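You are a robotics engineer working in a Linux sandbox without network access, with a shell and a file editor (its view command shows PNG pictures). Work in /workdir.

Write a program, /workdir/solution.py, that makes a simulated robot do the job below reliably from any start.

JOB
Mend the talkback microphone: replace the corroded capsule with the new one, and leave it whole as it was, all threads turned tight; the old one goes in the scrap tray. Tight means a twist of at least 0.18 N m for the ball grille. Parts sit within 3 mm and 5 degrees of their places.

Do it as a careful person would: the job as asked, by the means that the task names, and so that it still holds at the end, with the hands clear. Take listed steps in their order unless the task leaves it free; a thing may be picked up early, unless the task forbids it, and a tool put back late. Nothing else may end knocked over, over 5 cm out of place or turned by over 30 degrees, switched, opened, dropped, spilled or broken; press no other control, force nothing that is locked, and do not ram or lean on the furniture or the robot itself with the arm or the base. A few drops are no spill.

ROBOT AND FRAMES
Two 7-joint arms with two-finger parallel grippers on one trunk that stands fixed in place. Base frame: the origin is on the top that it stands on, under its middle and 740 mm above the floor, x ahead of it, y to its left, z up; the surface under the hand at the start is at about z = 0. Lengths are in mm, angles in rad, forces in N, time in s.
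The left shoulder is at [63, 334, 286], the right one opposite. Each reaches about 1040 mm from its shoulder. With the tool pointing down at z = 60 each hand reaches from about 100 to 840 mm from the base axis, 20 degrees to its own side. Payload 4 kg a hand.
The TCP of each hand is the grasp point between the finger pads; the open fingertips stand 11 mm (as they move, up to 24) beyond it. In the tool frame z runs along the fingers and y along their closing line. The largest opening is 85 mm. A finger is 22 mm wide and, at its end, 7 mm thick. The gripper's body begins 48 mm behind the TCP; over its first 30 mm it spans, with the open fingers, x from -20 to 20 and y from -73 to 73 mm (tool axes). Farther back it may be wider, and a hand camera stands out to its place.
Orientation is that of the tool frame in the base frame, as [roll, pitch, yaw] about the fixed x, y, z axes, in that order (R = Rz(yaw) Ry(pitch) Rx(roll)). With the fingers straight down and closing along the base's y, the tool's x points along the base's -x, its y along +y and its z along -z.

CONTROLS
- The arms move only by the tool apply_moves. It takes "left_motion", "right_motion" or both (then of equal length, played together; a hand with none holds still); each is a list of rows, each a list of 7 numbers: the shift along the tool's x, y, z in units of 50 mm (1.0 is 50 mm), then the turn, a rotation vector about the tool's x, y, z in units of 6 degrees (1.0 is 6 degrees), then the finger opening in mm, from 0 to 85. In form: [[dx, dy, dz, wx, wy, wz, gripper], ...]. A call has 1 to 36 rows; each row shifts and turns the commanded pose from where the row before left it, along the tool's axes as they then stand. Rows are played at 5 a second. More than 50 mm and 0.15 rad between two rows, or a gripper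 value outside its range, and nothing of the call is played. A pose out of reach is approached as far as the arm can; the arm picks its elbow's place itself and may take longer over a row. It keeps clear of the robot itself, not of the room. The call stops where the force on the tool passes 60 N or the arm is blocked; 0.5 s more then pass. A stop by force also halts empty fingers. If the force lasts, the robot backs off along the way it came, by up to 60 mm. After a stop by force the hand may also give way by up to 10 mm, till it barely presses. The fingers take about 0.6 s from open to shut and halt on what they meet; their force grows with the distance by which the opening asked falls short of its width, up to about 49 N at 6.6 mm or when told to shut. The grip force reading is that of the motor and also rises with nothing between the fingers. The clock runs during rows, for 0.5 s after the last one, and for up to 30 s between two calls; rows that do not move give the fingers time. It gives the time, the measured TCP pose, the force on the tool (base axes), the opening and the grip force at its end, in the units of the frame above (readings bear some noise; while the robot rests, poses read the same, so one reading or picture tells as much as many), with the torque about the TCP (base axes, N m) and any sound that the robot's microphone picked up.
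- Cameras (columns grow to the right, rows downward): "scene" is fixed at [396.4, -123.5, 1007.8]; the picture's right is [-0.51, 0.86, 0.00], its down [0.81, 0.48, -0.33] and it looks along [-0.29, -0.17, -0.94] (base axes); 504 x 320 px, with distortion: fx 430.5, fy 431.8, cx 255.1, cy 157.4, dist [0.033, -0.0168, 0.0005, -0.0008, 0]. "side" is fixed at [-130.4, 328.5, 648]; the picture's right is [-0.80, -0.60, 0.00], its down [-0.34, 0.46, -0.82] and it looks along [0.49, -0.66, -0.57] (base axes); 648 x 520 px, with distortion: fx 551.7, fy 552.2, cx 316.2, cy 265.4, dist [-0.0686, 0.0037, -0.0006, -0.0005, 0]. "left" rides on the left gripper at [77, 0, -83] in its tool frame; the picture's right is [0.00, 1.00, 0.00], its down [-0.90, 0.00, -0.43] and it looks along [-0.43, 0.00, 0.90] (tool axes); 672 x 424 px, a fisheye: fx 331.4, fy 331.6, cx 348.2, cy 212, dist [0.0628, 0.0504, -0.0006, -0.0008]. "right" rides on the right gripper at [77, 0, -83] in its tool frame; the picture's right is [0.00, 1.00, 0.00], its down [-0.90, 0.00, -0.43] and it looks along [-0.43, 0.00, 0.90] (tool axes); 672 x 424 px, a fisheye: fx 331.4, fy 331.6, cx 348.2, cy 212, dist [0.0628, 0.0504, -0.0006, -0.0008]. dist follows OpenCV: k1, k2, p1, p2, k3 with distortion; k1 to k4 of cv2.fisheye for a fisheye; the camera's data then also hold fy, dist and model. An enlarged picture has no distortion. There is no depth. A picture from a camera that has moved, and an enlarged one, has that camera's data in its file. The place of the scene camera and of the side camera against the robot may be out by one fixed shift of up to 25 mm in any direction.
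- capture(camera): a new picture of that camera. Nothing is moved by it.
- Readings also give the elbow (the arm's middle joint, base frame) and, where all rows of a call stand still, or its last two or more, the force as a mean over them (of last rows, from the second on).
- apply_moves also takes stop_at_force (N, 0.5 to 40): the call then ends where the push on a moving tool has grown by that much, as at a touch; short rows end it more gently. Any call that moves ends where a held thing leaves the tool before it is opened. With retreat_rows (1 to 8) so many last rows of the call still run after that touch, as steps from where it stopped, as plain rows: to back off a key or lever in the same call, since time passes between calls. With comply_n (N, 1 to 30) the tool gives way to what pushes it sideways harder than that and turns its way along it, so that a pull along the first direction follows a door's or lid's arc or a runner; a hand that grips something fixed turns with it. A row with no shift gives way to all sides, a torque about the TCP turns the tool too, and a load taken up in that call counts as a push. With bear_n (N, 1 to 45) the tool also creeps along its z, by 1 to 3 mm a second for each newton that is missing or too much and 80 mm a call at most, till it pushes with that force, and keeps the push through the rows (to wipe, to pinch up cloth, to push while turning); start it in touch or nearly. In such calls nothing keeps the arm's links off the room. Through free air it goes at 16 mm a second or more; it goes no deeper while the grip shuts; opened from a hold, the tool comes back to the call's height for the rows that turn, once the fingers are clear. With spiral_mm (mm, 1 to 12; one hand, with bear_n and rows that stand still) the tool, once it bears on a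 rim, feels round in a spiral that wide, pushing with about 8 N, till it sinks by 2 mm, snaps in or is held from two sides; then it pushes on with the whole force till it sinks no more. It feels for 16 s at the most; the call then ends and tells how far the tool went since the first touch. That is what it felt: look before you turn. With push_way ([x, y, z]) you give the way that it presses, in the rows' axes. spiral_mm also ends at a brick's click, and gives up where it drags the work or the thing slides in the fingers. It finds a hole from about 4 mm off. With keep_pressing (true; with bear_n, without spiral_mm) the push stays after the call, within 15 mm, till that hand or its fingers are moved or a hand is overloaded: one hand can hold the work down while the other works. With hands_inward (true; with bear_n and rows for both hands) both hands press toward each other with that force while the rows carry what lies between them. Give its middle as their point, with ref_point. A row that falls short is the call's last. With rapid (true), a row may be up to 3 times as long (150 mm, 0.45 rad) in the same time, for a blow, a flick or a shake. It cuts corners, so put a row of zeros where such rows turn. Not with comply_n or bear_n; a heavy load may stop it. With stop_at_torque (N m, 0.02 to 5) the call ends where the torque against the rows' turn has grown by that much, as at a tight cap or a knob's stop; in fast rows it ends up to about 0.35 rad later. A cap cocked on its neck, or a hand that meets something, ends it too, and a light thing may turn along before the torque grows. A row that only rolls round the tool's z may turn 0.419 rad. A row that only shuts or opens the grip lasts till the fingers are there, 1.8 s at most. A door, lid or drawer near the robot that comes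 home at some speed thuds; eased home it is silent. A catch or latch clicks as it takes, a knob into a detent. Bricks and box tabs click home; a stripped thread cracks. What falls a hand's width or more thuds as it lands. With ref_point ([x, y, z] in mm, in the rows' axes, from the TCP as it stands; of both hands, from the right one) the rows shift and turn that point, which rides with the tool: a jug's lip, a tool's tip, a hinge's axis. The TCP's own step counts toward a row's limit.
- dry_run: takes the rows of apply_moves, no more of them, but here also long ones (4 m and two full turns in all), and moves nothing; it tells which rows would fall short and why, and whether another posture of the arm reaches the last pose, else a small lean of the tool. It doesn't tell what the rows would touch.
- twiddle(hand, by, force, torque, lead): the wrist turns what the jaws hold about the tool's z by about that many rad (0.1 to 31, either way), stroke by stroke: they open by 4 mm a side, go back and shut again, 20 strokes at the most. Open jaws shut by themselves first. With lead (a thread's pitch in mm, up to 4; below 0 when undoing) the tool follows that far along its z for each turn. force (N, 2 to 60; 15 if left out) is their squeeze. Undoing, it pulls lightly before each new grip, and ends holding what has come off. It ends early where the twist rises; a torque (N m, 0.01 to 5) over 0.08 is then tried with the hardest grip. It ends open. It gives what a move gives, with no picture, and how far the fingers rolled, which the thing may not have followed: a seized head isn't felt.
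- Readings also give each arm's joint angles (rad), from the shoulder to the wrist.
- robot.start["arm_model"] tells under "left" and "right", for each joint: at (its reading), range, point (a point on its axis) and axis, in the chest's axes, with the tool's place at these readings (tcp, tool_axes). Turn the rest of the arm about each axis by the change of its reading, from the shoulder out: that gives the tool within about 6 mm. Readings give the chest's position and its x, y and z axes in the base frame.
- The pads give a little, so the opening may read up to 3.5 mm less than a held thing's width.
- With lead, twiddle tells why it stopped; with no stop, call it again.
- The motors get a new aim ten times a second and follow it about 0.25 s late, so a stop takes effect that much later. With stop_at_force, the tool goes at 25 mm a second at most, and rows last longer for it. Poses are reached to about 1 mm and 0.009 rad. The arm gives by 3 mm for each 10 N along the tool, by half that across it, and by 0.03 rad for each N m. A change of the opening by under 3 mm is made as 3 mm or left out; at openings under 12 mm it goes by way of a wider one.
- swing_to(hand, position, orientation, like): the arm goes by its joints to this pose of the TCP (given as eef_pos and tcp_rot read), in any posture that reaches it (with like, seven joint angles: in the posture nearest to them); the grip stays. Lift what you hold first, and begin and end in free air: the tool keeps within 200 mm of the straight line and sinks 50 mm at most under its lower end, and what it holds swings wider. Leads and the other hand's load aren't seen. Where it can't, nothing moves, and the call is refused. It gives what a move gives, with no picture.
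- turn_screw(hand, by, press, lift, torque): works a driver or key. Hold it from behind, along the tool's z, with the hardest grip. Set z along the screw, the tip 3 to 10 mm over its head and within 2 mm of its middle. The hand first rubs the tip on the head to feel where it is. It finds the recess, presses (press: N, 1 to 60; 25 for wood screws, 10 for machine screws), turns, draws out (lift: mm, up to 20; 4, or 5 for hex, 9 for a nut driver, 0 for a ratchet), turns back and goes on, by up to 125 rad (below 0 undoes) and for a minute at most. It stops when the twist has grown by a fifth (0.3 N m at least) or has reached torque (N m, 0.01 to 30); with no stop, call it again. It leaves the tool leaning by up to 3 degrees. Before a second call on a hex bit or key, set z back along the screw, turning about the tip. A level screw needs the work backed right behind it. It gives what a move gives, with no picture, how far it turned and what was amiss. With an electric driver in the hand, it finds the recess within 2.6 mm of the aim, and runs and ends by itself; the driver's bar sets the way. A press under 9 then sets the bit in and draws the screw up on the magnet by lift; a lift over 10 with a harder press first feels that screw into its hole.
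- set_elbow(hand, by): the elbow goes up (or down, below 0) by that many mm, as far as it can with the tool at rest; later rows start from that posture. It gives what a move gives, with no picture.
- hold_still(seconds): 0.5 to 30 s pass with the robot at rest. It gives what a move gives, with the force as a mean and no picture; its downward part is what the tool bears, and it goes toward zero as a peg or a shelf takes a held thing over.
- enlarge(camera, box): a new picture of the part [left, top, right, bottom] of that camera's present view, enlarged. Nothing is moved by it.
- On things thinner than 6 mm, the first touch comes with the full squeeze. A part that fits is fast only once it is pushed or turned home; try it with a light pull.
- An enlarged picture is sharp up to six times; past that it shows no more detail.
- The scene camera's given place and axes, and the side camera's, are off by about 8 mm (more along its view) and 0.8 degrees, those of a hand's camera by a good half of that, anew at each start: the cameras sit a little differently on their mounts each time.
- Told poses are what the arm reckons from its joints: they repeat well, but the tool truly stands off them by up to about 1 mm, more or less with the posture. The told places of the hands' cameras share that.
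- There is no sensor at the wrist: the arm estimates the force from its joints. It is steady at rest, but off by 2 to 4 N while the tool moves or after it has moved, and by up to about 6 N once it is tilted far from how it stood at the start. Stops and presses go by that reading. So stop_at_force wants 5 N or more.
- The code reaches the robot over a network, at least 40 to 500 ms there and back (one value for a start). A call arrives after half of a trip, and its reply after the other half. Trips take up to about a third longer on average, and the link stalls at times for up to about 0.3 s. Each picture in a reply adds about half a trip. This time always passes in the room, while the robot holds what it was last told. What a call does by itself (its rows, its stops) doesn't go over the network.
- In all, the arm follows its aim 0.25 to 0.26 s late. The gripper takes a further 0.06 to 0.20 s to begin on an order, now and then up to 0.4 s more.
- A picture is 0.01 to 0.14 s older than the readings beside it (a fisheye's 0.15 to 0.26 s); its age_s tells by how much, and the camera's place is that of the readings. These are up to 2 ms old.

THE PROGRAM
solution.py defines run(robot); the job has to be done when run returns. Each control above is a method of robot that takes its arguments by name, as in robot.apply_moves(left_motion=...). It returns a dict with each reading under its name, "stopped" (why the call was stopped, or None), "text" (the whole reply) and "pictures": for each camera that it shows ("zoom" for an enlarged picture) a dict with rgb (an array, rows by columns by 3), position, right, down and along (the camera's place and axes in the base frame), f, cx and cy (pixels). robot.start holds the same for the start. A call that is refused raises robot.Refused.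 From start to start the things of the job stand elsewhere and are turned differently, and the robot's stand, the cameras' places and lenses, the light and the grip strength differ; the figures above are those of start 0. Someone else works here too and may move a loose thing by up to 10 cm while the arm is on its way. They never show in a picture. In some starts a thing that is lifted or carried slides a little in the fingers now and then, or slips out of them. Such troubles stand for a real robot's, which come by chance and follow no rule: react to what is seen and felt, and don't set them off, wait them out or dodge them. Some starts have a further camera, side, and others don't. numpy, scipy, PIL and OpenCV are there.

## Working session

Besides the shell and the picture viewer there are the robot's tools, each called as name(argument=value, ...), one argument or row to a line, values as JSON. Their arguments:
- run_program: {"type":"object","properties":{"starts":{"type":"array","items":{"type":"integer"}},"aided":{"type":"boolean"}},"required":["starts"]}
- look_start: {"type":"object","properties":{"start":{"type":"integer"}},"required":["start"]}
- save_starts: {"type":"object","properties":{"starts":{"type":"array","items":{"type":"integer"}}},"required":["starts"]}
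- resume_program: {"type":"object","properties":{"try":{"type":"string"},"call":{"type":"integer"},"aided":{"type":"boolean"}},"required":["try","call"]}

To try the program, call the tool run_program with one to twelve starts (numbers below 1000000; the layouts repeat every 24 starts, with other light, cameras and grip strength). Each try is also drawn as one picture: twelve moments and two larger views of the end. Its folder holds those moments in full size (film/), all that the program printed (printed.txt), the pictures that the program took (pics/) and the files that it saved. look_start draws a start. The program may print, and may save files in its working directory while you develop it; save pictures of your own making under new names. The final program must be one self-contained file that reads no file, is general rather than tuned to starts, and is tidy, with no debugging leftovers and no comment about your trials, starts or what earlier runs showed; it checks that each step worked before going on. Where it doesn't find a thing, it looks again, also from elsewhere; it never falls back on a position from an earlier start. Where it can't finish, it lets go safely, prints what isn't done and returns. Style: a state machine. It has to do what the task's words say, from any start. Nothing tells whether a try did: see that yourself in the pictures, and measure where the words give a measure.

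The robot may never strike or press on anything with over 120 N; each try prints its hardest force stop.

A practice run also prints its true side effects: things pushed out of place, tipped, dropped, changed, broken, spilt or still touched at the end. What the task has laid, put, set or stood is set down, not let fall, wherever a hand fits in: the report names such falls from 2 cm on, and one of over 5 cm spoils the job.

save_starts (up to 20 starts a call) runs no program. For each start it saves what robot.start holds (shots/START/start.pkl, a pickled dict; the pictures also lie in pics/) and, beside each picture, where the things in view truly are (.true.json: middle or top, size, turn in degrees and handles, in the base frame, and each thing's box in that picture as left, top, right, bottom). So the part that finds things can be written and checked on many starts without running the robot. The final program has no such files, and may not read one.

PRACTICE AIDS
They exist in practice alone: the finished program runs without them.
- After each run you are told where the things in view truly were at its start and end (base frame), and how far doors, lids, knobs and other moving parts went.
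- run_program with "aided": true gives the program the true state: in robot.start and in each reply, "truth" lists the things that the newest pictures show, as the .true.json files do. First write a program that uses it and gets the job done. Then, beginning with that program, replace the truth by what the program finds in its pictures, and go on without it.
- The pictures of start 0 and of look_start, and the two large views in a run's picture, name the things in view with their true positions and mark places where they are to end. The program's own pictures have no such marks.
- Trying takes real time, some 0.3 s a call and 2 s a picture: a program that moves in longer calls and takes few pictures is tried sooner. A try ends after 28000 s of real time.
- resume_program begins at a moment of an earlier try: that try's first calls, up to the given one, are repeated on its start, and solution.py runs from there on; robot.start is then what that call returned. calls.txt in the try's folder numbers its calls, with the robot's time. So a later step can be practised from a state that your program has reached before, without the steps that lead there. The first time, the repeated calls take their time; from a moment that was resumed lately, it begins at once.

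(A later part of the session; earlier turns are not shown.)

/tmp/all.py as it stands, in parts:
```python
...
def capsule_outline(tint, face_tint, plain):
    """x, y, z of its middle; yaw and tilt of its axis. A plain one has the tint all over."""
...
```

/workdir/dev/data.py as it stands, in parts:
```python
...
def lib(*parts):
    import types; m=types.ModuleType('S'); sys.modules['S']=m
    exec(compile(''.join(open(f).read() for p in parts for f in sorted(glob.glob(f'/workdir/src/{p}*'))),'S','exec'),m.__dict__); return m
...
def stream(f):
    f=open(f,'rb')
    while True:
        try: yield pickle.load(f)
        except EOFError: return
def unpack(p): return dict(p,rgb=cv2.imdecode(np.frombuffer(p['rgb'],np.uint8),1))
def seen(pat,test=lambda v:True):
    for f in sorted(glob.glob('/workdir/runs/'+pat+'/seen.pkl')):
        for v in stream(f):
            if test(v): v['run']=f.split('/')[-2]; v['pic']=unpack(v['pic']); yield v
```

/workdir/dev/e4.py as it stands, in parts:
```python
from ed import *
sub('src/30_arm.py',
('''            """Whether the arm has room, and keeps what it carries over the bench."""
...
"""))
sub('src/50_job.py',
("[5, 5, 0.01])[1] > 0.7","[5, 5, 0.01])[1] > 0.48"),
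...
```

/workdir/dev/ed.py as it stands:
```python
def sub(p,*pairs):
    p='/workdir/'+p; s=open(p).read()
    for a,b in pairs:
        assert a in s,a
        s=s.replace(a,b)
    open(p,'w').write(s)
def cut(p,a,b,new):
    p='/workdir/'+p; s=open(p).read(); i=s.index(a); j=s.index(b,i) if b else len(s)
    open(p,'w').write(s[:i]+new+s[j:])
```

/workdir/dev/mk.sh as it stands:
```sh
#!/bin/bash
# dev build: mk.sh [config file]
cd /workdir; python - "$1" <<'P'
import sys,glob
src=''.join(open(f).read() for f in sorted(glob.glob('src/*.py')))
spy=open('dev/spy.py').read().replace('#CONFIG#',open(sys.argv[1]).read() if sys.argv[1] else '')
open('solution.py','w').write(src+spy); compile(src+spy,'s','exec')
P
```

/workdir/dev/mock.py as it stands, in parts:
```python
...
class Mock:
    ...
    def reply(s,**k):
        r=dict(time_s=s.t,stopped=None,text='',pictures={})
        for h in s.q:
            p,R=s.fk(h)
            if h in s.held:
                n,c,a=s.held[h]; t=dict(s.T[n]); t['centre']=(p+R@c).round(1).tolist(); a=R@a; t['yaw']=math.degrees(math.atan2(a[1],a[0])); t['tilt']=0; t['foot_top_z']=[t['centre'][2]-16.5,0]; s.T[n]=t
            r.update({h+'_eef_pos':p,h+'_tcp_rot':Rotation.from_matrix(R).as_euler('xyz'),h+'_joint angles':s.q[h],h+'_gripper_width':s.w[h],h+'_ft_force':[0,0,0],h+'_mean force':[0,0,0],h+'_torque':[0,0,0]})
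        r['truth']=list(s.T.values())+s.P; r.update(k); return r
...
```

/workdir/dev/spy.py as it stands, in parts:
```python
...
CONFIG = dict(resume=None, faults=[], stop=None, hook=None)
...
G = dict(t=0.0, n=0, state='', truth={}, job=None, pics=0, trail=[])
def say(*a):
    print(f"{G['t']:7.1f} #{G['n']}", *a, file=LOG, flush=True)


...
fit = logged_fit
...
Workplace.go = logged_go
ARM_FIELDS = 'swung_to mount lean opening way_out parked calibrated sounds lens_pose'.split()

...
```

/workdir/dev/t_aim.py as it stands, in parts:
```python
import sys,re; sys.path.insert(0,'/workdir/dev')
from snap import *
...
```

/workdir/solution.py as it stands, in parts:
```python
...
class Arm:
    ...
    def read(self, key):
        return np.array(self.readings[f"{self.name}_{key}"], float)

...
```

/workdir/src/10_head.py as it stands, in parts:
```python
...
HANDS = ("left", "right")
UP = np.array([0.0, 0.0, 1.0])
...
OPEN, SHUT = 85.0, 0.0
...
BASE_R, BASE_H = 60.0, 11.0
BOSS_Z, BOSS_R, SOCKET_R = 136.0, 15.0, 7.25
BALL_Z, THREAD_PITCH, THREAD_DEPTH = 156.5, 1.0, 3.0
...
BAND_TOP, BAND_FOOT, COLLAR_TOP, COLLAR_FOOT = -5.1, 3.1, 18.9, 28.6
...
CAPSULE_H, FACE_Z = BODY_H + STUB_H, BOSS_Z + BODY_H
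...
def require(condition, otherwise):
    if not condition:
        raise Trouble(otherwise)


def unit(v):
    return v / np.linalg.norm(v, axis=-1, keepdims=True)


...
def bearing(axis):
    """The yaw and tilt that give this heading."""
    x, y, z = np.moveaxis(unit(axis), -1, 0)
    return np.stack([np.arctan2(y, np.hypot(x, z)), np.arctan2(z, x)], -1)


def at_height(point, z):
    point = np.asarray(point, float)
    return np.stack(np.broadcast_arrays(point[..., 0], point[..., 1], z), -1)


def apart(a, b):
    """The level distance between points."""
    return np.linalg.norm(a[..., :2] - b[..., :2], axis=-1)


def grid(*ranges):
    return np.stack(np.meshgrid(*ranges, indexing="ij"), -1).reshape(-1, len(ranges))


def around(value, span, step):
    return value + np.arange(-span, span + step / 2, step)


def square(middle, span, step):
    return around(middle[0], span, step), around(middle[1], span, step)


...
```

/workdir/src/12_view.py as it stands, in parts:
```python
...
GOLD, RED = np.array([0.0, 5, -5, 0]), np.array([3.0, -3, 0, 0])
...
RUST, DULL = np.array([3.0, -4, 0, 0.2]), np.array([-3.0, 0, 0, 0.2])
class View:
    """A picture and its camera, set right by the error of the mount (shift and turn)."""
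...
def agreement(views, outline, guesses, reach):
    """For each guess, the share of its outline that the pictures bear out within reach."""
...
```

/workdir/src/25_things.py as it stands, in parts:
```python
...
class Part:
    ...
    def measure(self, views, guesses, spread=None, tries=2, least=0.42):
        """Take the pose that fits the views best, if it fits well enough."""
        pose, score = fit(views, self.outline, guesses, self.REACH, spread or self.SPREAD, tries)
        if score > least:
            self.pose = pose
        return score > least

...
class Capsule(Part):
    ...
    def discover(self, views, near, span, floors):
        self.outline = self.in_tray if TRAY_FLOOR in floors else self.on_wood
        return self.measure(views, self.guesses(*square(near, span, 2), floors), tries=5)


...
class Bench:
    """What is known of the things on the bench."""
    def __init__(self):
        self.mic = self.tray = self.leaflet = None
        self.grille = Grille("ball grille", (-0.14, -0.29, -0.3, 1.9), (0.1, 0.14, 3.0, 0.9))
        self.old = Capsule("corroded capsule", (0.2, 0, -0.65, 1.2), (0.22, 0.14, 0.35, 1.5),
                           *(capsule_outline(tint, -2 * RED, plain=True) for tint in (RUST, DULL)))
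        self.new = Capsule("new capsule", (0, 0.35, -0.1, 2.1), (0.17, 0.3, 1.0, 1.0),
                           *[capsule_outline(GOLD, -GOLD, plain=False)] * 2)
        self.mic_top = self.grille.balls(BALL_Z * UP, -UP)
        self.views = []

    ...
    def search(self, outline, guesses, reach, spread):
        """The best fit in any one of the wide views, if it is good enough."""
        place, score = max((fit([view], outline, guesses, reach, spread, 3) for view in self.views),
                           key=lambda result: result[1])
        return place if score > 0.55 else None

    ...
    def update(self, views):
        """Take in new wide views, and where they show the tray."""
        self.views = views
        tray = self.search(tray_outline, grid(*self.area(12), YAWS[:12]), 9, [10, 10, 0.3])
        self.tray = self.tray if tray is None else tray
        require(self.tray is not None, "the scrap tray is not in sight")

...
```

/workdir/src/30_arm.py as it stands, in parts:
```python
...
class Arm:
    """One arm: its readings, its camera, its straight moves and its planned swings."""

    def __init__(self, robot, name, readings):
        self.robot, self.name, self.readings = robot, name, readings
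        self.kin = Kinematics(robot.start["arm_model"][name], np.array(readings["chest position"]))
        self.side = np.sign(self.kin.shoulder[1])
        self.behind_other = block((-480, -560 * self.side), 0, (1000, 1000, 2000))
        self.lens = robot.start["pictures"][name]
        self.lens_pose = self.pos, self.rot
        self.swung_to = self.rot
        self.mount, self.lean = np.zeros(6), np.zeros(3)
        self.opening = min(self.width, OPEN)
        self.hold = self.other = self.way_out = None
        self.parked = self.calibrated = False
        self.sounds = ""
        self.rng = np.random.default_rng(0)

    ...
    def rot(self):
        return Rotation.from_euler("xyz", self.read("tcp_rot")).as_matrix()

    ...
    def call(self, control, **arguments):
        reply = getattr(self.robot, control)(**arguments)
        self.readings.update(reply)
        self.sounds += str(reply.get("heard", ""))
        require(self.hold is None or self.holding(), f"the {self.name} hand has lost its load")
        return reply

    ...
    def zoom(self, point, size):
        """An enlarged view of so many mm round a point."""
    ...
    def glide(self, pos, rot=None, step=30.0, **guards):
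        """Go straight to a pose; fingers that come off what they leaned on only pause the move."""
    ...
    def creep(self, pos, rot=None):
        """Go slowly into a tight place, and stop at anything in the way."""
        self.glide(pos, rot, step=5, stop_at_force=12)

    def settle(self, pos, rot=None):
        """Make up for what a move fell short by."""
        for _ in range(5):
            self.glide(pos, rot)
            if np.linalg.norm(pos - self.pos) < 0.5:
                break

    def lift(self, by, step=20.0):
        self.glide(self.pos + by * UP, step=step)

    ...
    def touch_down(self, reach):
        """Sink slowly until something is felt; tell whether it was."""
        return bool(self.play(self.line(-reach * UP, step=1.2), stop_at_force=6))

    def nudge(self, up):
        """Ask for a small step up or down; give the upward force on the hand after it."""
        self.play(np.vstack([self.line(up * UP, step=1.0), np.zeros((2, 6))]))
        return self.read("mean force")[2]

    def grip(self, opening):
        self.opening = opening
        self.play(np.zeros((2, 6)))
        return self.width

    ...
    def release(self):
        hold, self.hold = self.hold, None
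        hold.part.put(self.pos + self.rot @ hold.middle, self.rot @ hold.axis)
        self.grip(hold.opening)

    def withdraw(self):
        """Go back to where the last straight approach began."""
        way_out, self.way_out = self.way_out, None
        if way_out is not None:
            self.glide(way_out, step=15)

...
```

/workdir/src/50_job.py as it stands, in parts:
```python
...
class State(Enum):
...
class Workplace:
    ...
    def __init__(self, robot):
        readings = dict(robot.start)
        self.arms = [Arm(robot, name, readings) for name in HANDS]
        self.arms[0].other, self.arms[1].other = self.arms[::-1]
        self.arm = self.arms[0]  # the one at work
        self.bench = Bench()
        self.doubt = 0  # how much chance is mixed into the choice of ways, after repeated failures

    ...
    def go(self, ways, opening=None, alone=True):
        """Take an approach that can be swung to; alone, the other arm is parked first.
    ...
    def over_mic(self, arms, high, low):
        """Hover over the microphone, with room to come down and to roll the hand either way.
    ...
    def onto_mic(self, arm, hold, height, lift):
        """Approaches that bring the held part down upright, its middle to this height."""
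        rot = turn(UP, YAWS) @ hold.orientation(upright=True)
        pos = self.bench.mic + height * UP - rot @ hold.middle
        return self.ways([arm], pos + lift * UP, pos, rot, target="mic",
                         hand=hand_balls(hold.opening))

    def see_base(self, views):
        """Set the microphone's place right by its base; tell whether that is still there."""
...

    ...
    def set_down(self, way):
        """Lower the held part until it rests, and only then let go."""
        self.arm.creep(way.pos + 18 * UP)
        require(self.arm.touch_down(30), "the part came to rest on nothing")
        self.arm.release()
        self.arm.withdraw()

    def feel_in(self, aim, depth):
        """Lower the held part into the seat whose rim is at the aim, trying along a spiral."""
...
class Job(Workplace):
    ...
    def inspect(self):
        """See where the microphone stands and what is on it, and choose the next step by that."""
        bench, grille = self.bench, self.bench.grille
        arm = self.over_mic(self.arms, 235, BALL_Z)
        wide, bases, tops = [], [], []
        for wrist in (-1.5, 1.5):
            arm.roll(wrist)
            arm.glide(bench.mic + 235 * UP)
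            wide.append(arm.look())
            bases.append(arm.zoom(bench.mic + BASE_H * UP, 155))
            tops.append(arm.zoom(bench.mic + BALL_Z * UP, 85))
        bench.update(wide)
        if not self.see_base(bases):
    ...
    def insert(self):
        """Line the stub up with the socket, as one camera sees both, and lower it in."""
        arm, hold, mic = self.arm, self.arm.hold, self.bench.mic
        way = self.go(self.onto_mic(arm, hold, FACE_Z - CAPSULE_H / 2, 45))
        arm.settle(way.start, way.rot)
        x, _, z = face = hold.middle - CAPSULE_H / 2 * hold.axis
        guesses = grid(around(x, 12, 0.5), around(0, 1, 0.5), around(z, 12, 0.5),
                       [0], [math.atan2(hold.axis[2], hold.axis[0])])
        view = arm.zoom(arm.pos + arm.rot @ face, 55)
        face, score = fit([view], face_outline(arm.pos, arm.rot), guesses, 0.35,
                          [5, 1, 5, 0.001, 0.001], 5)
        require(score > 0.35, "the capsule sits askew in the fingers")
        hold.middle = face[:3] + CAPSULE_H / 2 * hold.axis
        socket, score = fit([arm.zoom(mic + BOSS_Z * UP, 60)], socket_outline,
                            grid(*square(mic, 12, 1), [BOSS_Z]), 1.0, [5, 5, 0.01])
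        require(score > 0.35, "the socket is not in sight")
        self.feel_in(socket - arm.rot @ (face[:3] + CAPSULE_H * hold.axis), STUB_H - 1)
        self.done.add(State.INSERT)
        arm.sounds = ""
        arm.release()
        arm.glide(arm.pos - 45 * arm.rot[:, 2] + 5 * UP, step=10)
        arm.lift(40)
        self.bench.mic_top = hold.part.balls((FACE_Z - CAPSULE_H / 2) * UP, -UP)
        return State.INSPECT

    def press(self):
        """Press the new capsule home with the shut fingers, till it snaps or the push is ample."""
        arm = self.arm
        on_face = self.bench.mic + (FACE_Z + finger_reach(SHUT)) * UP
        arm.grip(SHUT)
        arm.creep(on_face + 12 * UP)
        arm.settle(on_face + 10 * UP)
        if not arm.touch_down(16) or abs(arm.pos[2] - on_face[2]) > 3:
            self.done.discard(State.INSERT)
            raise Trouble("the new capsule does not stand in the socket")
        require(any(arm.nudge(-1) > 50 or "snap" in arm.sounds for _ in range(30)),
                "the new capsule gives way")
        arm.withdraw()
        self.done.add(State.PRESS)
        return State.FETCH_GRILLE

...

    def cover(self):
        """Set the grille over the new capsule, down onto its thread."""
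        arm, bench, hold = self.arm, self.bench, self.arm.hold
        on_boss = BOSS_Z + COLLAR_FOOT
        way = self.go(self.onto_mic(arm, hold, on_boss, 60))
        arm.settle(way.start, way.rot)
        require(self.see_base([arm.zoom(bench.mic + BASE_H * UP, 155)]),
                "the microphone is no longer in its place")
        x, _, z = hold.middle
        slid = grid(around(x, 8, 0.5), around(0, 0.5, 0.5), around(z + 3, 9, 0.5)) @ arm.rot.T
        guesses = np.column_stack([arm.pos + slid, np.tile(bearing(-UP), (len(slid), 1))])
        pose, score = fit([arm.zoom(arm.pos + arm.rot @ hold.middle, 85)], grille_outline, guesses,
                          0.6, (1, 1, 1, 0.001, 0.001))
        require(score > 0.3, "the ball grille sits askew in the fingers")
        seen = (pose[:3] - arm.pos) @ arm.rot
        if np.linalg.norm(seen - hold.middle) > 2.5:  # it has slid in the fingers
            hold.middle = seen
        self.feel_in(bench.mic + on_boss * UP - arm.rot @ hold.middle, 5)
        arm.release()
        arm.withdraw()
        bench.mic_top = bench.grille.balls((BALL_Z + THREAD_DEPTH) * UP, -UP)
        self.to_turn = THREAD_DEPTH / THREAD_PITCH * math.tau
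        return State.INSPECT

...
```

```bash
cd /workdir && sed -n '/STATE PRESS/,/STATE FETCH_GRILLE/p' runs/033_start74/log.txt | grep -v "truth new capsule .*147" | cut -c1-140 | tail -7; grep -h "snap" runs/03[123]*/log.txt runs/02[158]*/log.txt | wc -l; grep -h "STATE PRESS" runs/03[123]*/log.txt runs/02[158]*/log.txt | wc -l; for f in runs/03[123]* runs/02[158]*; do grep -q "STATE PRESS" $f/log.txt && ! grep -q snap $f/log.txt && echo nosnap $f; done
cat > dev/t_cross.py <<'E'
import sys,re; sys.path.insert(0,'/workdir/dev')
from data import *
S=lib('1','2'); B=S.Bench(); R={}
for f in sorted(glob.glob('/workdir/runs/0[23]*/log.txt')):
    run=f.split('/')[-2]
    if run[:3] not in('025','027','028','032','033'): continue
    fits={}; state=''
    for l in open(f):
        if 'STATE' in l: state=l.split()[3]
        m=re.search(r'fit measure capsule_outline \[(\d+), (\d+)\] \[([^\]]+)\] score ([\d.]+)',l)
        if m and float(m[4])>.42: fits[int(m[2])]=(int(m[1]),np.array(m[3].split(),float),float(m[4]),state)
    need={i for k,v in fits.items() for i in (k,v[0])}; V={v['id']:v for v in stream(f.replace('log.txt','seen.pkl')) if v['id'] in need}
    for k,(j,pose,sc,state) in fits.items():
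        W=[S.View(unpack(V[i]['pic']),V[i]['mount']) for i in (j,k)]; T=V[k]['truth']
        d={n:S.apart(np.array(T[n+' capsule']['centre']),pose) if n+' capsule' in T else 999 for n in('new','corroded')}
        who=min(d,key=d.get); who=who if d[who]<8 else 'other'
        R.setdefault((state,who),[]).append((round(float(S.agreement(W,B.new.outline,pose[None],1.0)[0]),2),sc,run[1:3]+run[9:]))
for k,v in R.items():
    v.sort(); print(k,len(v),v[:3],v[-3:])
E
timeout 550 python dev/t_cross.py
```

```text
  682.6 #392   r rows3 [0.   0.01 1.  ] 0.00 g0 -> [256.1 251.2 186.8] F [-2.47 -3.57 18.17] Tz -0.11 w 0.0 q7 -1.285 el 529  
  682.6 #392       truth new capsule [256.0, 250.0, 146.0] -75.0 1
  683.8 #393   r rows3 [0.   0.01 1.  ] 0.00 g0 -> [256.1 251.1 186.8] F [-2.63 -3.66 18.35] Tz -0.11 w 0.0 q7 -1.285 el 529  
  685.1 #394   r rows3 [0.01 0.01 1.  ] 0.00 g0 -> [255.4 250.5 185.9] F [-3.64 -6.92 20.27] Tz -0.12 w 0.0 q7 -1.283 el 529  snap
  685.1 #394       truth new capsule [255.0, 250.0, 146.0] -75.0 0
  686.5 #395   r rows4 [ -0.77  -0.38 -49.1 ] 0.00 g0 -> [254.7 251.4 221.2] F [-1.7  1.2 -1.1] Tz -0.31 w 0.0 q7 -1.323 el 538  
  686.5 #395 STATE FETCH_GRILLE mic [254.88 250.83   0.  ]
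49
48
('FETCH_OLD', 'corroded') 63 [(-0.15, 0.48, '3268'), (-0.09, 0.92, '2555'), (-0.06, 0.96, '3382')] [(0.36, 0.74, '2876'), (0.4, 0.74, '2771'), (0.42, 0.45, '2868')]
('FETCH_NEW', 'new') 115 [(0.57, 0.57, '2882'), (0.67, 0.67, '2776'), (0.68, 0.68, '2556')] [(0.96, 0.96, '3371'), (0.97, 0.97, '33116'), (0.98, 0.98, '3268')]
('FETCH_OLD', 'new') 2 [(0.86, 0.51, '3371'), (0.88, 0.64, '3268')] [(0.86, 0.51, '3371'), (0.88, 0.64, '3268')]
('FETCH_NEW', 'other') 1 [(0.93, 0.93, '3276')] [(0.93, 0.93, '3276')]
```

```bash
cd /workdir && sed -n '/STATE PRESS/,$p' runs/033_start74/log.txt | grep "STATE\|FAULT\|truth new\|truth talk\|snap\|pop\|thud\|TROUBLE" | sed -n '/snap/,$p' | grep -v "STATE INSPECT\|STATE PUT\|STATE FETCH_G" | cut -c1-125 | head -30; for f in runs/03[123]* runs/02[158]*; do n=$(grep -c snap $f/log.txt); [ $n -gt 1 ] && echo $f $n; done; grep -n "def discover" -B22 src/25_things.py | sed -n 1,12p
```

```text
  685.1 #394   r rows3 [0.01 0.01 1.  ] 0.00 g0 -> [255.4 250.5 185.9] F [-3.64 -6.92 20.27] Tz -0.12 w 0.0 q7 -1.283 el 529 
  685.1 #394       truth new capsule [255.0, 250.0, 146.0] -75.0 0
  727.5 #419 STATE COVER mic [254.88 250.83   0.  ]
  728.8 #420 FAULT drop [361.  -19.9 154.9]
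  730.5 #421   r rows3 [0. 0. 0.] 0.00 g64 -> [361.2 -19.6 155.4] F [-2.33 -0.15 -0.17] Tz -0.16 w 64.3 q7 1.766 el 625  thud
  732.1 #422 TROUBLE the right hand has lost its load
  732.1 #422 STATE RECOVER mic [254.88 250.83   0.  ]
 1282.1 #693 STATE COVER mic [254.17 249.61   0.  ]
 1300.7 #710       truth new capsule [255.0, 249.0, 146.0] -75.0 0
 1300.7 #710       truth talkback microphone [255.0, 249.0, 68.0] -91.0 0
 1303.1 #711       truth new capsule [255.0, 250.0, 146.0] -75.0 0
 1303.1 #711       truth talkback microphone [255.0, 250.0, 68.0] -91.0 0
 1303.9 #712       truth new capsule [255.0, 249.0, 146.0] -75.0 0
 1303.9 #712       truth talkback microphone [255.0, 249.0, 68.0] -91.0 0
 1305.6 #714       truth new capsule [255.0, 250.0, 146.0] -75.0 0
 1305.6 #714       truth talkback microphone [255.0, 250.0, 68.0] -91.0 0
 1311.3 #719   r rows1 [-0.73 -0.   -3.98] 0.00 g0 -> [255.2 246.5 175.3] F [ 0.2  1.6 -2.2] Tz -0.13 w 50.4 q7 0.363 el 600 
 1311.3 #719       truth new capsule [255.0, 249.0, 146.0] -76.0 2
 1312.1 #720   r rows1 [ 0.12  0.37 -0.48] 0.00 g0 -> [254.4 246.9 176. ] F [ 0.2  2.7 -1.7] Tz -0.09 w 50.4 q7 0.361 el 600 
 1312.1 #720       truth new capsule [255.0, 249.0, 146.0] -74.0 0
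 1318.7 #726   r rows1 [-0.74 -0.   -3.98] 0.00 g0 -> [254.9 245.8 175.6] F [-1.7  4.  -1.4] Tz -0.1 w 50.4 q7 0.374 el 601  
 1318.7 #726       truth new capsule [255.0, 249.0, 149.0] -72.0 3
 1319.5 #727       truth new capsule [255.0, 249.0, 149.0] -76.0 2
 1320.4 #728       truth new capsule [256.0, 249.0, 147.0] -83.0 0
 1324.2 #731       truth new capsule [255.0, 249.0, 147.0] -82.0 1
 1327.8 #734       truth new capsule [255.0, 249.0, 147.0] -84.0 0
 1328.6 #735       truth new capsule [255.0, 249.0, 147.0] -90.0 1
 1341.4 #747       truth new capsule [255.0, 249.0, 147.0] -89.0 2
 1345.5 #750       truth new capsule [255.0, 249.0, 149.0] -90.0 2
 1346.3 #751       truth new capsule [255.0, 249.0, 147.0] -89.0 0
runs/033_start74 2
73-
74-class Capsule(Part):
75-    WIDTH, LENGTH, PLAY, DEPTH, GRIP_OFF, SIZE = 22.5, CAPSULE_H, 17.0, 8.0, 6.0, 13.0
76-    SHAPE = ((-6, 12.5), (2, 12), (10, 6.5))
77-    REACH, SPREAD, ROUND = 2.0, (5, 5, 0.01, 0.2, 0.001), False
78-
79-    def __init__(self, name, shade, shade_span, on_wood, in_tray):
80-        super().__init__(name, shade, shade_span)
81-        self.outline = self.on_wood = on_wood
82-        self.sketch = self.in_tray = in_tray
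83-
84-    @staticmethod
```

```bash
cd /workdir && grep -n "snap\|pop" runs/033_start74/log.txt | sed 's/\(^.\{60\}\).*\(.\{22\}\)$/\1 .. \2/'; sed -n '/#693 STATE COVER/,/STATE INSPECT/p' runs/033_start74/log.txt | grep -v "truth talk\|truth new" | sed 's/ q7.*el [0-9]*//; s/ 0.00 g0//; s/ -0.00 g0//; s/Tz.*w/w/' | cut -c9-140 | awk 'NR<=8 || /rows[0-9][0-9]|fit|truth ball|pop|snap/' | head -42; sed -n '/#693 STATE COVER/,/STATE INSPECT/p' runs/033_start74/log.txt | grep -c "stopped in"
```

```text
165:  291.5 #167   r rows3 [ 0. -0. -1.] 0.00 g0 -> [255.1 2 ..  q7 -0.735 el 515  pop
410:  685.1 #394   r rows3 [0.01 0.01 1.  ] 0.00 g0 -> [255. .. q7 -1.283 el 529  snap
785: 1311.3 #719   r rows1 [-0.73 -0.   -3.98] 0.00 g0 -> [2 .. 4 q7 0.363 el 600  pop
788: 1312.1 #720   r rows1 [ 0.12  0.37 -0.48] 0.00 g0 -> [2 ..  q7 0.361 el 600  snap
799: 1318.7 #726   r rows1 [-0.74 -0.   -3.98] 0.00 g0 -> [2 .. 4 q7 0.374 el 601  pop
#693 STATE COVER mic [254.17 249.61   0.  ]
#693    go cover 691 [('r', 2.2), ('r', 2.2), ('r', 2.2)]
#694   r swing -> [299.6 143.6 204.6] F [-0.5 -0.7 -2.2] w 50.9 q [ 1.54  0.52  0.65  1.63  2.75 -0.9   0.34] like 0.02  
#694       truth ball grille [301.0, 145.0, 198.0] -161.0 3
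#695   r swing -> [254.  248.9 230.2] F [-1.2 -0.2 -1.4] w 50.9 q [ 1.51  0.68  0.53  1.21  2.75 -1.17  0.32] like 0.01  
#695       truth ball grille [255.0, 250.0, 224.0] -149.0 1
#696   r rows1 [-0.18  0.01 -0.28] -> [254.1 249.  231.4] F [-1.4 -0.3 -0.9] w 50.9  
#696       truth ball grille [255.0, 250.0, 225.0] -149.0 0
#697       truth ball grille [255.0, 250.0, 223.0] -149.0 1
#698       truth ball grille [255.0, 251.0, 224.0] -149.0 0
#699       truth ball grille [255.0, 250.0, 223.0] -149.0 1
#700       truth ball grille [255.0, 251.0, 224.0] -149.0 1
#702     fit see_base base_outline [156] [254.44 250.09] score 0.81 cpu 0.0
#704     fit cover grille_outline [157] [254.03 252.47 223.65  -0.    -1.57] score 0.62 cpu 0.4
#705   r rows11 [11.06 -0.98 49.89] -> [254.7 247.5 180.1] F [-1.9 -0.4 -0.2] w 50.4  
#705       truth ball grille [255.0, 245.0, 172.0] -150.0 1
#706       truth ball grille [255.0, 245.0, 170.0] -150.0 1
#707       truth ball grille [255.0, 245.0, 167.0] -150.0 1
#710       truth ball grille [255.0, 244.0, 168.0] -150.0 1
#711   r rows13 [ 2.73 -0.01 14.75] -> [254.4 247.5 171.7] F [0.8 4.1 0.3] w's line, as far along as the tool got 
#711       truth ball grille [255.0, 245.0, 164.0] -150.0 1
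#712       truth ball grille [254.0, 244.0, 166.0] -150.0 1
#713       truth ball grille [254.0, 244.0, 168.0] -150.0 1
#714       truth ball grille [254.0, 245.0, 169.0] -150.0 1
#717       truth ball grille [254.0, 245.0, 168.0] -150.0 1
#718   r rows13 [ 2.74  0.01 14.75] -> [254.9 247.5 171.7] F [0.5 3.5 0.5] w's line, as far along as the tool got 
#718       truth ball grille [255.0, 245.0, 164.0] -150.0 1
#719   r rows1 [-0.73 -0.   -3.98] -> [255.2 246.5 175.3] F [ 0.2  1.6 -2.2] w 50.4  pop
#719       truth ball grille [255.0, 244.0, 167.0] -150.0 1
#720   r rows1 [ 0.12  0.37 -0.48] -> [254.4 246.9 176. ] F [ 0.2  2.7 -1.7] w 50.4  snap
#720       truth ball grille [254.0, 244.0, 169.0] -150.0 1
#723       truth ball grille [254.0, 244.0, 168.0] -150.0 1
#724       truth ball grille [255.0, 244.0, 168.0] -150.0 1
#725   r rows13 [ 2.79 -0.02 14.74] -> [254.8 246.7 171.7] F [-0.6  3.8 -0.8] w's line, as far along as the tool got 
#725       truth ball grille [255.0, 244.0, 164.0] -150.0 1
#726   r rows1 [-0.74 -0.   -3.98] -> [254.9 245.8 175.6] F [-1.7  4.  -1.4] w 50.4  pop
#726       truth ball grille [255.0, 243.0, 168.0] -150.0 2
#727       truth ball grille [256.0, 244.0, 168.0] -150.0 2
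#728       truth ball grille [256.0, 245.0, 168.0] -150.0 2
#729   r rows13 [ 2.69 -0.01 14.76] -> [255.4 247.7 171.7] F [-0.3 -0.2  1.4] w's line, as far along as the tool got 
#729       truth ball grille [255.0, 245.0, 164.0] -150.0 2
#730       truth ball grille [255.0, 245.0, 168.0] -150.0 2
20
```

```bash
cd /workdir/dev && cat > e5.py <<'E'
from ed import *
sub('src/30_arm.py',
("""    def __init__(self, robot, name, readings):
        self.robot, self.name, self.readings = robot, name, readings
""","""    def __init__(self, robot, name, readings, sounds):
        self.robot, self.name, self.readings, self.sounds = robot, name, readings, sounds
"""),
("""        self.sounds = ""
""",""),
("""        self.sounds += str(reply.get("heard", ""))
""","""        self.sounds.update(sound for sound in ("pop", "snap") if sound in str(reply.get("heard")))
"""))
sub('src/50_job.py',
("""        self.arms = [Arm(robot, name, readings) for name in HANDS]
""","""        self.sounds = set()  # a capsule snaps as it goes home and pops as it comes loose
        self.arms = [Arm(robot, name, readings, self.sounds) for name in HANDS]
"""),
("""        arm.sounds = ""
""",""),
("""        arm.grip(SHUT)
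        arm.creep(on_face""","""        self.sounds.clear()
        arm.grip(SHUT)
        arm.creep(on_face"""),
('"snap" in arm.sounds for _ in range(30))','"snap" in self.sounds for _ in range(50))'),
("""        arm = self.over_mic(self.arms, 235, BALL_Z)
""","""        if "pop" in self.sounds:
            self.done -= {State.PRESS, State.TIGHTEN}
        arm = self.over_mic(self.arms, 235, BALL_Z)
"""))
cut('src/50_job.py',"    def cover(self):","        arm.release()\n        arm.withdraw()\n        bench.mic_top = bench.grille",'''    def allow_for_slide(self):
        """Look at the grille in the fingers, and take its new place there if it has slid."""
        arm, hold = self.arm, self.arm.hold
        x, _, z = hold.middle
        slid = grid(around(x, 8, 0.5), around(0, 0.5, 0.5), around(z + 3, 9, 0.5)) @ arm.rot.T
        guesses = np.column_stack([arm.pos + slid, np.tile(bearing(-UP), (len(slid), 1))])
        pose, score = fit([arm.zoom(arm.pos + arm.rot @ hold.middle, 85)], grille_outline, guesses,
                          0.6, (1, 1, 1, 0.001, 0.001))
        require(score > 0.3, "the ball grille sits askew in the fingers")
        seen = (pose[:3] - arm.pos) @ arm.rot
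        if np.linalg.norm(seen - hold.middle) > 3.5:
            hold.middle = seen

    def cover(self):
        """Set the grille over the new capsule, down onto its thread."""
        arm, bench, hold = self.arm, self.bench, self.arm.hold
        on_boss = BOSS_Z + COLLAR_FOOT
        way = self.go(self.onto_mic(arm, hold, on_boss, 60))
        arm.settle(way.start, way.rot)
        require(self.see_base([arm.zoom(bench.mic + BASE_H * UP, 155)]),
                "the microphone is no longer in its place")
        self.allow_for_slide()
        arm.creep(bench.mic + (on_boss + 8) * UP - arm.rot @ hold.middle)
        self.allow_for_slide()
        self.feel_in(bench.mic + on_boss * UP - arm.rot @ hold.middle, 5)
''')
sub('src/25_things.py',
("""    def __init__(self, name, shade, shade_span, on_wood, in_tray):
""","""    def __init__(self, name, shade, shade_span, on_wood, in_tray, unlike=None):
"""),
("""        self.sketch = self.in_tray = in_tray
""","""        self.sketch = self.in_tray = in_tray
        self.unlike = unlike  # the outline of a thing that it must not be mistaken for
"""),
("""        return self.measure(views, self.guesses(*square(near, span, 2), floors), tries=5)
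""","""        if not self.measure(views, self.guesses(*square(near, span, 2), floors), tries=5):
            return False
        return self.unlike is None or agreement(views, self.unlike, self.pose[None], 1.0)[0] < 0.6
"""),
("""        self.old = Capsule("corroded capsule", (0.2, 0, -0.65, 1.2), (0.22, 0.14, 0.35, 1.5),
                           *(capsule_outline(tint, -2 * RED, plain=True) for tint in (RUST, DULL)))
        self.new = Capsule("new capsule", (0, 0.35, -0.1, 2.1), (0.17, 0.3, 1.0, 1.0),
                           *[capsule_outline(GOLD, -GOLD, plain=False)] * 2)
""","""        golden = capsule_outline(GOLD, -GOLD, plain=False)
        rusty, dull = (capsule_outline(tint, -2 * RED, plain=True) for tint in (RUST, DULL))
        self.old = Capsule("corroded capsule", (0.2, 0, -0.65, 1.2), (0.22, 0.14, 0.35, 1.5),
                           rusty, dull, unlike=golden)
        self.new = Capsule("new capsule", (0, 0.35, -0.1, 2.1), (0.17, 0.3, 1.0, 1.0),
                           golden, golden)
"""))
sub('dev/spy.py',("parked calibrated sounds lens_pose","parked calibrated lens_pose"))
E
python e5.py && cd .. && grep -n "sounds" src/*.py | cut -c1-130 && awk 'length>100' src/*.py | wc -l
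cat > dev/c_pop.py <<'E'
def hook(job, state):
    if state is State.COVER and 'off' not in G:
        G['off'] = True; real = job.feel_in
        def feel(aim, depth):
            job.feel_in = real; arm = job.arm; side = at_height(arm.rot[:, 0], 0)
            for k in (4.5, 5.5, 6.5):
                if 'pop' in job.sounds: break
                arm.settle(aim + k * unit(side) + 4 * UP); arm.touch_down(8); arm.lift(5)
            say('FAULT rubbed', job.sounds); print('rubbed', job.sounds)
            return real(aim, depth)
        job.feel_in = feel
CONFIG.update(hook=hook, cap=1500)
E
dev/mk.sh dev/c_pop.py
```

```text
src/30_arm.py:24:    def __init__(self, robot, name, readings, sounds):
src/30_arm.py:25:        self.robot, self.name, self.readings, self.sounds = robot, name, readings, sounds
src/30_arm.py:65:        self.sounds.update(sound for sound in ("pop", "snap") if sound in str(reply.get("heard")))
src/50_job.py:30:        self.sounds = set()  # a capsule snaps as it goes home and pops as it comes loose
src/50_job.py:31:        self.arms = [Arm(robot, name, readings, self.sounds) for name in HANDS]
src/50_job.py:261:        if "pop" in self.sounds:
src/50_job.py:492:        self.sounds.clear()
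src/50_job.py:499:        require(any(arm.nudge(-1) > 50 or "snap" in self.sounds for _ in range(50)),
0
```

run_program(
  starts=[74,121,122,123],
  aided=true,
)

```text
start 74: the program ran to its end; ended at 862 s after 581 calls; force stops 0; side effects: none; picture: runs/034_start74/film.png
truly, at the start (base frame, mm): new capsule middle [303.0, 526.0, 12.0], turned 134.0 degrees; ball grille middle [255.0, 250.0, 156.0], turned -90.0 degrees; scrap top [221.0, 59.0, 4.0], turned -89.0 degrees; fret press lever middle [700.0, 340.0, 470.0], turned to -0.0 degrees (shut 0.0, open 100.0); middle fret middle [565.0, 300.0, 146.0], slid to 0.0 (shut 0.0, open 2.0); microphone leaflet middle [415.0, 308.0, 143.0], turned -91.0 degrees; guitar neck middle [565.0, 300.0, 133.0], turned 90.0 degrees; fret press ram middle [731.0, 300.0, 271.0], slid to 0.0 (shut 0.0, open 25.0); maple block middle [660.0, -40.0, 135.0], turned 90.0 degrees; scrap tray middle [221.0, 59.0, 13.0], turned -89.0 degrees; talkback microphone middle [255.0, 250.0, 68.0], turned -90.0 degrees; blue patch plug middle [380.0, -136.0, 7.0], turned 2.0 degrees; blue patch plug middle [340.0, -136.0, 7.0], turned 2.0 degrees; purple patch plug middle [420.0, -136.0, 7.0], turned 2.0 degrees; yellow patch plug middle [300.0, -136.0, 7.0], turned 2.0 degrees; purple patch plug middle [460.0, -136.0, 7.0], turned 2.0 degrees
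truly, at the end (base frame, mm): new capsule middle [257.0, 252.0, 146.0], turned 76.0 degrees; ball grille middle [257.0, 252.0, 156.0], turned -30.0 degrees; corroded capsule middle [219.0, 59.0, 21.0], turned -103.0 degrees; scrap top [221.0, 59.0, 4.0], turned -89.0 degrees; red patch plug middle [260.0, 635.0, 7.0], turned -178.0 degrees
truly, parts that move: fret press lever turns from 0 (shut) to 100 (open) degrees: -0 at the start, -0 to -0 on the way, -0 at the end; middle fret slides from 0 (shut) to 2 (open) mm: 0 at the start, 0 to 0 on the way, 0 at the end; fret press ram slides from 0 (shut) to 25 (open) mm: 0 at the start, 0 to 0 on the way, 0 at the end
rubbed {'snap'}
The microphone is mended.
survey calibrate unscrew put_aside pull scrap fetch_old fetch_new insert press fetch_grille cover tighten finish

start 121: the program ran to its end; ended at 888 s after 519 calls; force stops 0; side effects: none; picture: runs/034_start121/film.png
truly, at the start (base frame, mm): new capsule middle [318.0, 430.0, 12.0], turned 73.0 degrees; ball grille middle [255.0, 250.0, 156.0], turned -90.0 degrees; scrap top [195.0, 54.0, 4.0], turned -123.0 degrees; guitar neck middle [565.0, 300.0, 133.0], turned 90.0 degrees; fret press lever middle [700.0, 340.0, 470.0], turned to -0.0 degrees (shut 0.0, open 100.0); microphone leaflet middle [432.0, 262.0, 143.0], turned -91.0 degrees; maple block middle [660.0, -40.0, 135.0], turned 90.0 degrees; blue patch plug middle [380.0, -136.0, 7.0], turned 2.0 degrees; blue patch plug middle [340.0, -136.0, 7.0], turned 2.0 degrees; purple patch plug middle [420.0, -136.0, 7.0], turned 2.0 degrees; fret press ram middle [731.0, 300.0, 271.0], slid to 0.0 (shut 0.0, open 25.0); yellow patch plug middle [300.0, -136.0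, 7.0], turned 2.0 degrees; purple patch plug middle [460.0, -136.0, 7.0], turned 2.0 degrees; scrap tray middle [195.0, 54.0, 13.0], turned -123.0 degrees; yellow patch plug middle [260.0, -136.0, 7.0], turned 2.0 degrees; talkback microphone middle [255.0, 250.0, 68.0], turned -90.0 degrees
truly, at the end (base frame, mm): new capsule middle [255.0, 250.0, 146.0], turned 75.0 degrees; ball grille middle [255.0, 250.0, 156.0], turned 20.0 degrees; corroded capsule middle [195.0, 56.0, 21.0], turned -125.0 degrees; scrap top [196.0, 54.0, 4.0], turned -123.0 degrees; red patch plug middle [260.0, 635.0, 7.0], turned -178.0 degrees
truly, parts that move: fret press lever turns from 0 (shut) to 100 (open) degrees: -0 at the start, -0 to -0 on the way, -0 at the end; fret press ram slides from 0 (shut) to 25 (open) mm: 0 at the start, 0 to 0 on the way, 0 at the end
rubbed {'snap'}
The microphone is mended.
survey calibrate unscrew put_aside pull scrap fetch_old fetch_new insert press fetch_grille cover tighten finish

start 122: the program ran to its end; ended at 838 s after 544 calls; force stops 0; side effects: none; picture: runs/034_start122/film.png
truly, at the start (base frame, mm): new capsule middle [303.0, 526.0, 12.0], turned 134.0 degrees; ball grille middle [255.0, 250.0, 156.0], turned -90.0 degrees; scrap top [221.0, 59.0, 4.0], turned -89.0 degrees; scrap tray middle [221.0, 59.0, 13.0], turned -89.0 degrees; microphone leaflet middle [415.0, 308.0, 143.0], turned -91.0 degrees; maple block middle [660.0, -40.0, 135.0], turned 90.0 degrees; blue patch plug middle [380.0, -136.0, 7.0], turned 2.0 degrees; middle fret middle [565.0, 300.0, 146.0], slid to 0.0 (shut 0.0, open 2.0); blue patch plug middle [340.0, -136.0, 7.0], turned 2.0 degrees; purple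 patch plug middle [420.0, -136.0, 7.0], turned 2.0 degrees; talkback microphone middle [255.0, 250.0, 68.0], turned -90.0 degrees; guitar neck middle [565.0, 300.0, 133.0], turned 90.0 degrees; yellow patch plug middle [300.0, -136.0, 7.0], turned 2.0 degrees; purple patch plug middle [460.0, -136.0, 7.0], turned 2.0 degrees; yellow patch plug middle [260.0, -136.0, 7.0], turned 2.0 degrees; green patch plug middle [380.0, 635.0, 7.0], turned -178.0 degrees
truly, at the end (base frame, mm): new capsule middle [256.0, 250.0, 146.0], turned 107.0 degrees; ball grille middle [256.0, 250.0, 156.0], turned 1.0 degrees; corroded capsule middle [220.0, 59.0, 21.0], turned -105.0 degrees; scrap top [221.0, 59.0, 4.0], turned -89.0 degrees; red patch plug middle [260.0, 635.0, 7.0], turned -178.0 degrees
truly, parts that move: middle fret slides from 0 (shut) to 2 (open) mm: 0 at the start, 0 to 0 on the way, 0 at the end; fret press lever turns from 0 (shut) to 100 (open) degrees: -0 at the start, -0 to -0 on the way, -0 at the end; fret press ram slides from 0 (shut) to 25 (open) mm: 0 at the start, 0 to 0 on the way, 0 at the end
FETCH_NEW: the new capsule is no longer in its place
rubbed {'snap'}
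The microphone is mended.
survey calibrate unscrew put_aside pull scrap fetch_old fetch_new! recover fetch_new insert press fetch_grille cover tighten finish

start 123: the program ran to its end; ended at 784 s after 559 calls; force stops 0; side effects: none; picture: runs/034_start123/film.png
truly, at the start (base frame, mm): new capsule middle [197.0, 270.0, 12.0], turned 2.0 degrees; ball grille middle [255.0, 150.0, 156.0], turned -90.0 degrees; scrap top [210.0, -46.0, 4.0], turned -85.0 degrees; middle fret middle [565.0, 200.0, 146.0], slid to 0.0 (shut 0.0, open 2.0); guitar neck middle [565.0, 200.0, 133.0], turned 90.0 degrees; microphone leaflet middle [430.0, 204.0, 143.0], turned -89.0 degrees; fret press ram middle [731.0, 200.0, 271.0], slid to 0.0 (shut 0.0, open 25.0); fret press lever middle [700.0, 240.0, 470.0], turned to -0.0 degrees (shut 0.0, open 100.0); green patch plug middle [340.0, 535.0, 7.0], turned -178.0 degrees; green patch plug middle [380.0, 535.0, 7.0], turned -178.0 degrees; red patch plug middle [300.0, 535.0, 7.0], turned -178.0 degrees; red patch plug middle [260.0, 535.0, 7.0], turned -178.0 degrees; maple block middle [660.0, -140.0, 135.0], turned 90.0 degrees; talkback microphone middle [255.0, 150.0, 68.0], turned -90.0 degrees; green patch lead middle [361.0, 659.0, 3.0]; red patch lead middle [281.0, 659.0, 3.0]
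truly, at the end (base frame, mm): new capsule middle [254.0, 151.0, 146.0], turned -63.0 degrees; ball grille middle [254.0, 151.0, 156.0], turned 9.0 degrees; corroded capsule middle [207.0, -45.0, 21.0], turned -94.0 degrees; scrap top [210.0, -46.0, 4.0], turned -85.0 degrees
truly, parts that move: middle fret slides from 0 (shut) to 2 (open) mm: 0 at the start, 0 to 0 on the way, 0 at the end; fret press ram slides from 0 (shut) to 25 (open) mm: 0 at the start, 0 to 0 on the way, 0 at the end; fret press lever turns from 0 (shut) to 100 (open) degrees: -0 at the start, -0 to -0 on the way, -0 at the end
rubbed {'snap'}
The microphone is mended.
survey calibrate unscrew put_aside pull scrap fetch_old fetch_new insert press fetch_grille cover tighten finish
```

```bash
cd /workdir && for r in runs/034*; do grep -B1 "fit allow_for_slide" $r/log.txt | grep -v "^--" | grep fit | cut -c9-130; sed -n '/FAULT rubbed/,/STATE INSPECT/p' $r/log.txt | grep -c "rows13"; done; grep "STATE FETCH_GRILLE" runs/034_start123/log.txt
cat > dev/c_pop2.py <<'E'
def hook(job, state):
    if state is State.FETCH_GRILLE and 'off' not in G:
        G['off'] = True; arm = job.arm; mic = job.bench.mic; top = arm.pos
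        arm.grip(50); arm.creep(mic + (FACE_Z + 1) * UP); arm.settle(mic + (FACE_Z + 1) * UP); arm.grip(SHUT)
        n = 0
        while 'pop' not in job.sounds and n < 20: arm.nudge(1); n += 1
        arm.grip(50); arm.glide(top); print('pulled', n, job.sounds)
CONFIG.update(hook=hook, cap=1500, resume=('034_start123', N))
E
n=$(grep -m1 "STATE FETCH_GRILLE" runs/034_start123/log.txt | awk '{print substr($2,2)}'); sed -i "s/', N))/', $n))/" dev/c_pop2.py; dev/mk.sh dev/c_pop2.py; echo $n; wc -l < runs/034_start123/calls.txt; t=$(grep -m1 "STATE FETCH_GRILLE" runs/034_start123/log.txt | awk '{print $1}'); grep " $t s" runs/034_start123/calls.txt
```

```text
#337     fit see_base base_outline [62] [255.74 249.08] score 0.81 cpu 0.0
#339     fit allow_for_slide grille_outline [63] [256.08 248.74 224.79  -0.    -1.57] score 0.68 cpu 0.4
#342     fit allow_for_slide grille_outline [64] [255.3  250.11 173.02  -0.    -1.57] score 0.75 cpu 0.4
10
#393     fit see_base base_outline [76] [256.   250.69] score 0.77 cpu 0.0
#395     fit allow_for_slide grille_outline [77] [256.57 251.86 224.81   0.    -1.57] score 0.66 cpu 0.4
#398     fit allow_for_slide grille_outline [78] [256.69 250.47 172.38  -0.    -1.57] score 0.61 cpu 0.4
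1
#326     fit see_base base_outline [62] [254.5  150.84] score 0.80 cpu 0.0
#328     fit allow_for_slide grille_outline [63] [255.31 150.67 223.48   0.    -1.57] score 0.76 cpu 0.4
#331     fit allow_for_slide grille_outline [64] [255.13 151.2  172.69   0.    -1.57] score 0.67 cpu 0.4
13
#334     fit see_base base_outline [62] [256.71 252.21] score 0.82 cpu 0.0
#336     fit allow_for_slide grille_outline [63] [257.2  252.37 223.5    0.    -1.57] score 0.68 cpu 0.4
#339     fit allow_for_slide grille_outline [64] [257.44 252.07 170.83   0.    -1.57] score 0.72 cpu 0.4
18
  472.1 #299 STATE FETCH_GRILLE mic [254.77 150.42   0.  ]
299
559
299 472.1 s apply_moves
```

resume_program(
  try="034_start123",
  call=299,
  aided=true,
)

```text
start 123: the program ran to its end; ended at 891 s after 317 calls; force stops 0; side effects: none; picture: runs/035_start123/film.png
truly, at the start (base frame, mm): new capsule middle [197.0, 270.0, 12.0], turned 2.0 degrees; ball grille middle [255.0, 150.0, 156.0], turned -90.0 degrees; scrap top [210.0, -46.0, 4.0], turned -85.0 degrees; middle fret middle [565.0, 200.0, 146.0], slid to 0.0 (shut 0.0, open 2.0); guitar neck middle [565.0, 200.0, 133.0], turned 90.0 degrees; microphone leaflet middle [430.0, 204.0, 143.0], turned -89.0 degrees; fret press ram middle [731.0, 200.0, 271.0], slid to 0.0 (shut 0.0, open 25.0); fret press lever middle [700.0, 240.0, 470.0], turned to -0.0 degrees (shut 0.0, open 100.0); green patch plug middle [340.0, 535.0, 7.0], turned -178.0 degrees; green patch plug middle [380.0, 535.0, 7.0], turned -178.0 degrees; red patch plug middle [300.0, 535.0, 7.0], turned -178.0 degrees; red patch plug middle [260.0, 535.0, 7.0], turned -178.0 degrees; maple block middle [660.0, -140.0, 135.0],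 turned 90.0 degrees; talkback microphone middle [255.0, 150.0, 68.0], turned -90.0 degrees; green patch lead middle [361.0, 659.0, 3.0]; red patch lead middle [281.0, 659.0, 3.0]
truly, at the end (base frame, mm): new capsule middle [255.0, 151.0, 146.0], turned -63.0 degrees; ball grille middle [255.0, 151.0, 156.0], turned 124.0 degrees; corroded capsule middle [207.0, -45.0, 21.0], turned -94.0 degrees; scrap top [210.0, -46.0, 4.0], turned -85.0 degrees
truly, parts that move: middle fret slides from 0 (shut) to 2 (open) mm: 0 at the start, 0 to 0 on the way, 0 at the end; fret press ram slides from 0 (shut) to 25 (open) mm: 0 at the start, 0 to 0 on the way, 0 at the end; fret press lever turns from 0 (shut) to 100 (open) degrees: -0 at the start, -0 to -0 on the way, -0 at the end
pulled 5 {'pop'}
The microphone is mended.
fetch_grille cover unscrew put_aside press fetch_grille cover tighten finish
```

```bash
cd /workdir && cp -r src dev/src_bak6 && cat src/*.py > solution.py && cp solution.py dev/final_v2.py && python - <<'E'
import ast,re,collections
s=open('/workdir/solution.py').read(); t=ast.parse(s)
names=[n.name for n in ast.walk(t) if isinstance(n,(ast.FunctionDef,ast.ClassDef))]+[x.id for n in t.body if isinstance(n,ast.Assign) for x in ast.walk(n.targets[0]) if isinstance(x,ast.Name)]
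c=collections.Counter(re.findall(r'\w+',s)); print('used once:',[n for n in names if c[n]<2]); print('long lines',sum(len(l)>100 for l in s.split('\n')),'lines',s.count('\n'),'files:',re.findall(r'open\(|pickle|truth',s))
E
```

```text
used once: ['survey', 'calibrate', 'inspect', 'unscrew', 'put_aside', 'fetch_old', 'fetch_new', 'insert', 'fetch_grille', 'tighten', 'recover', 'give_up']
long lines 0 lines 1718 files: []
```

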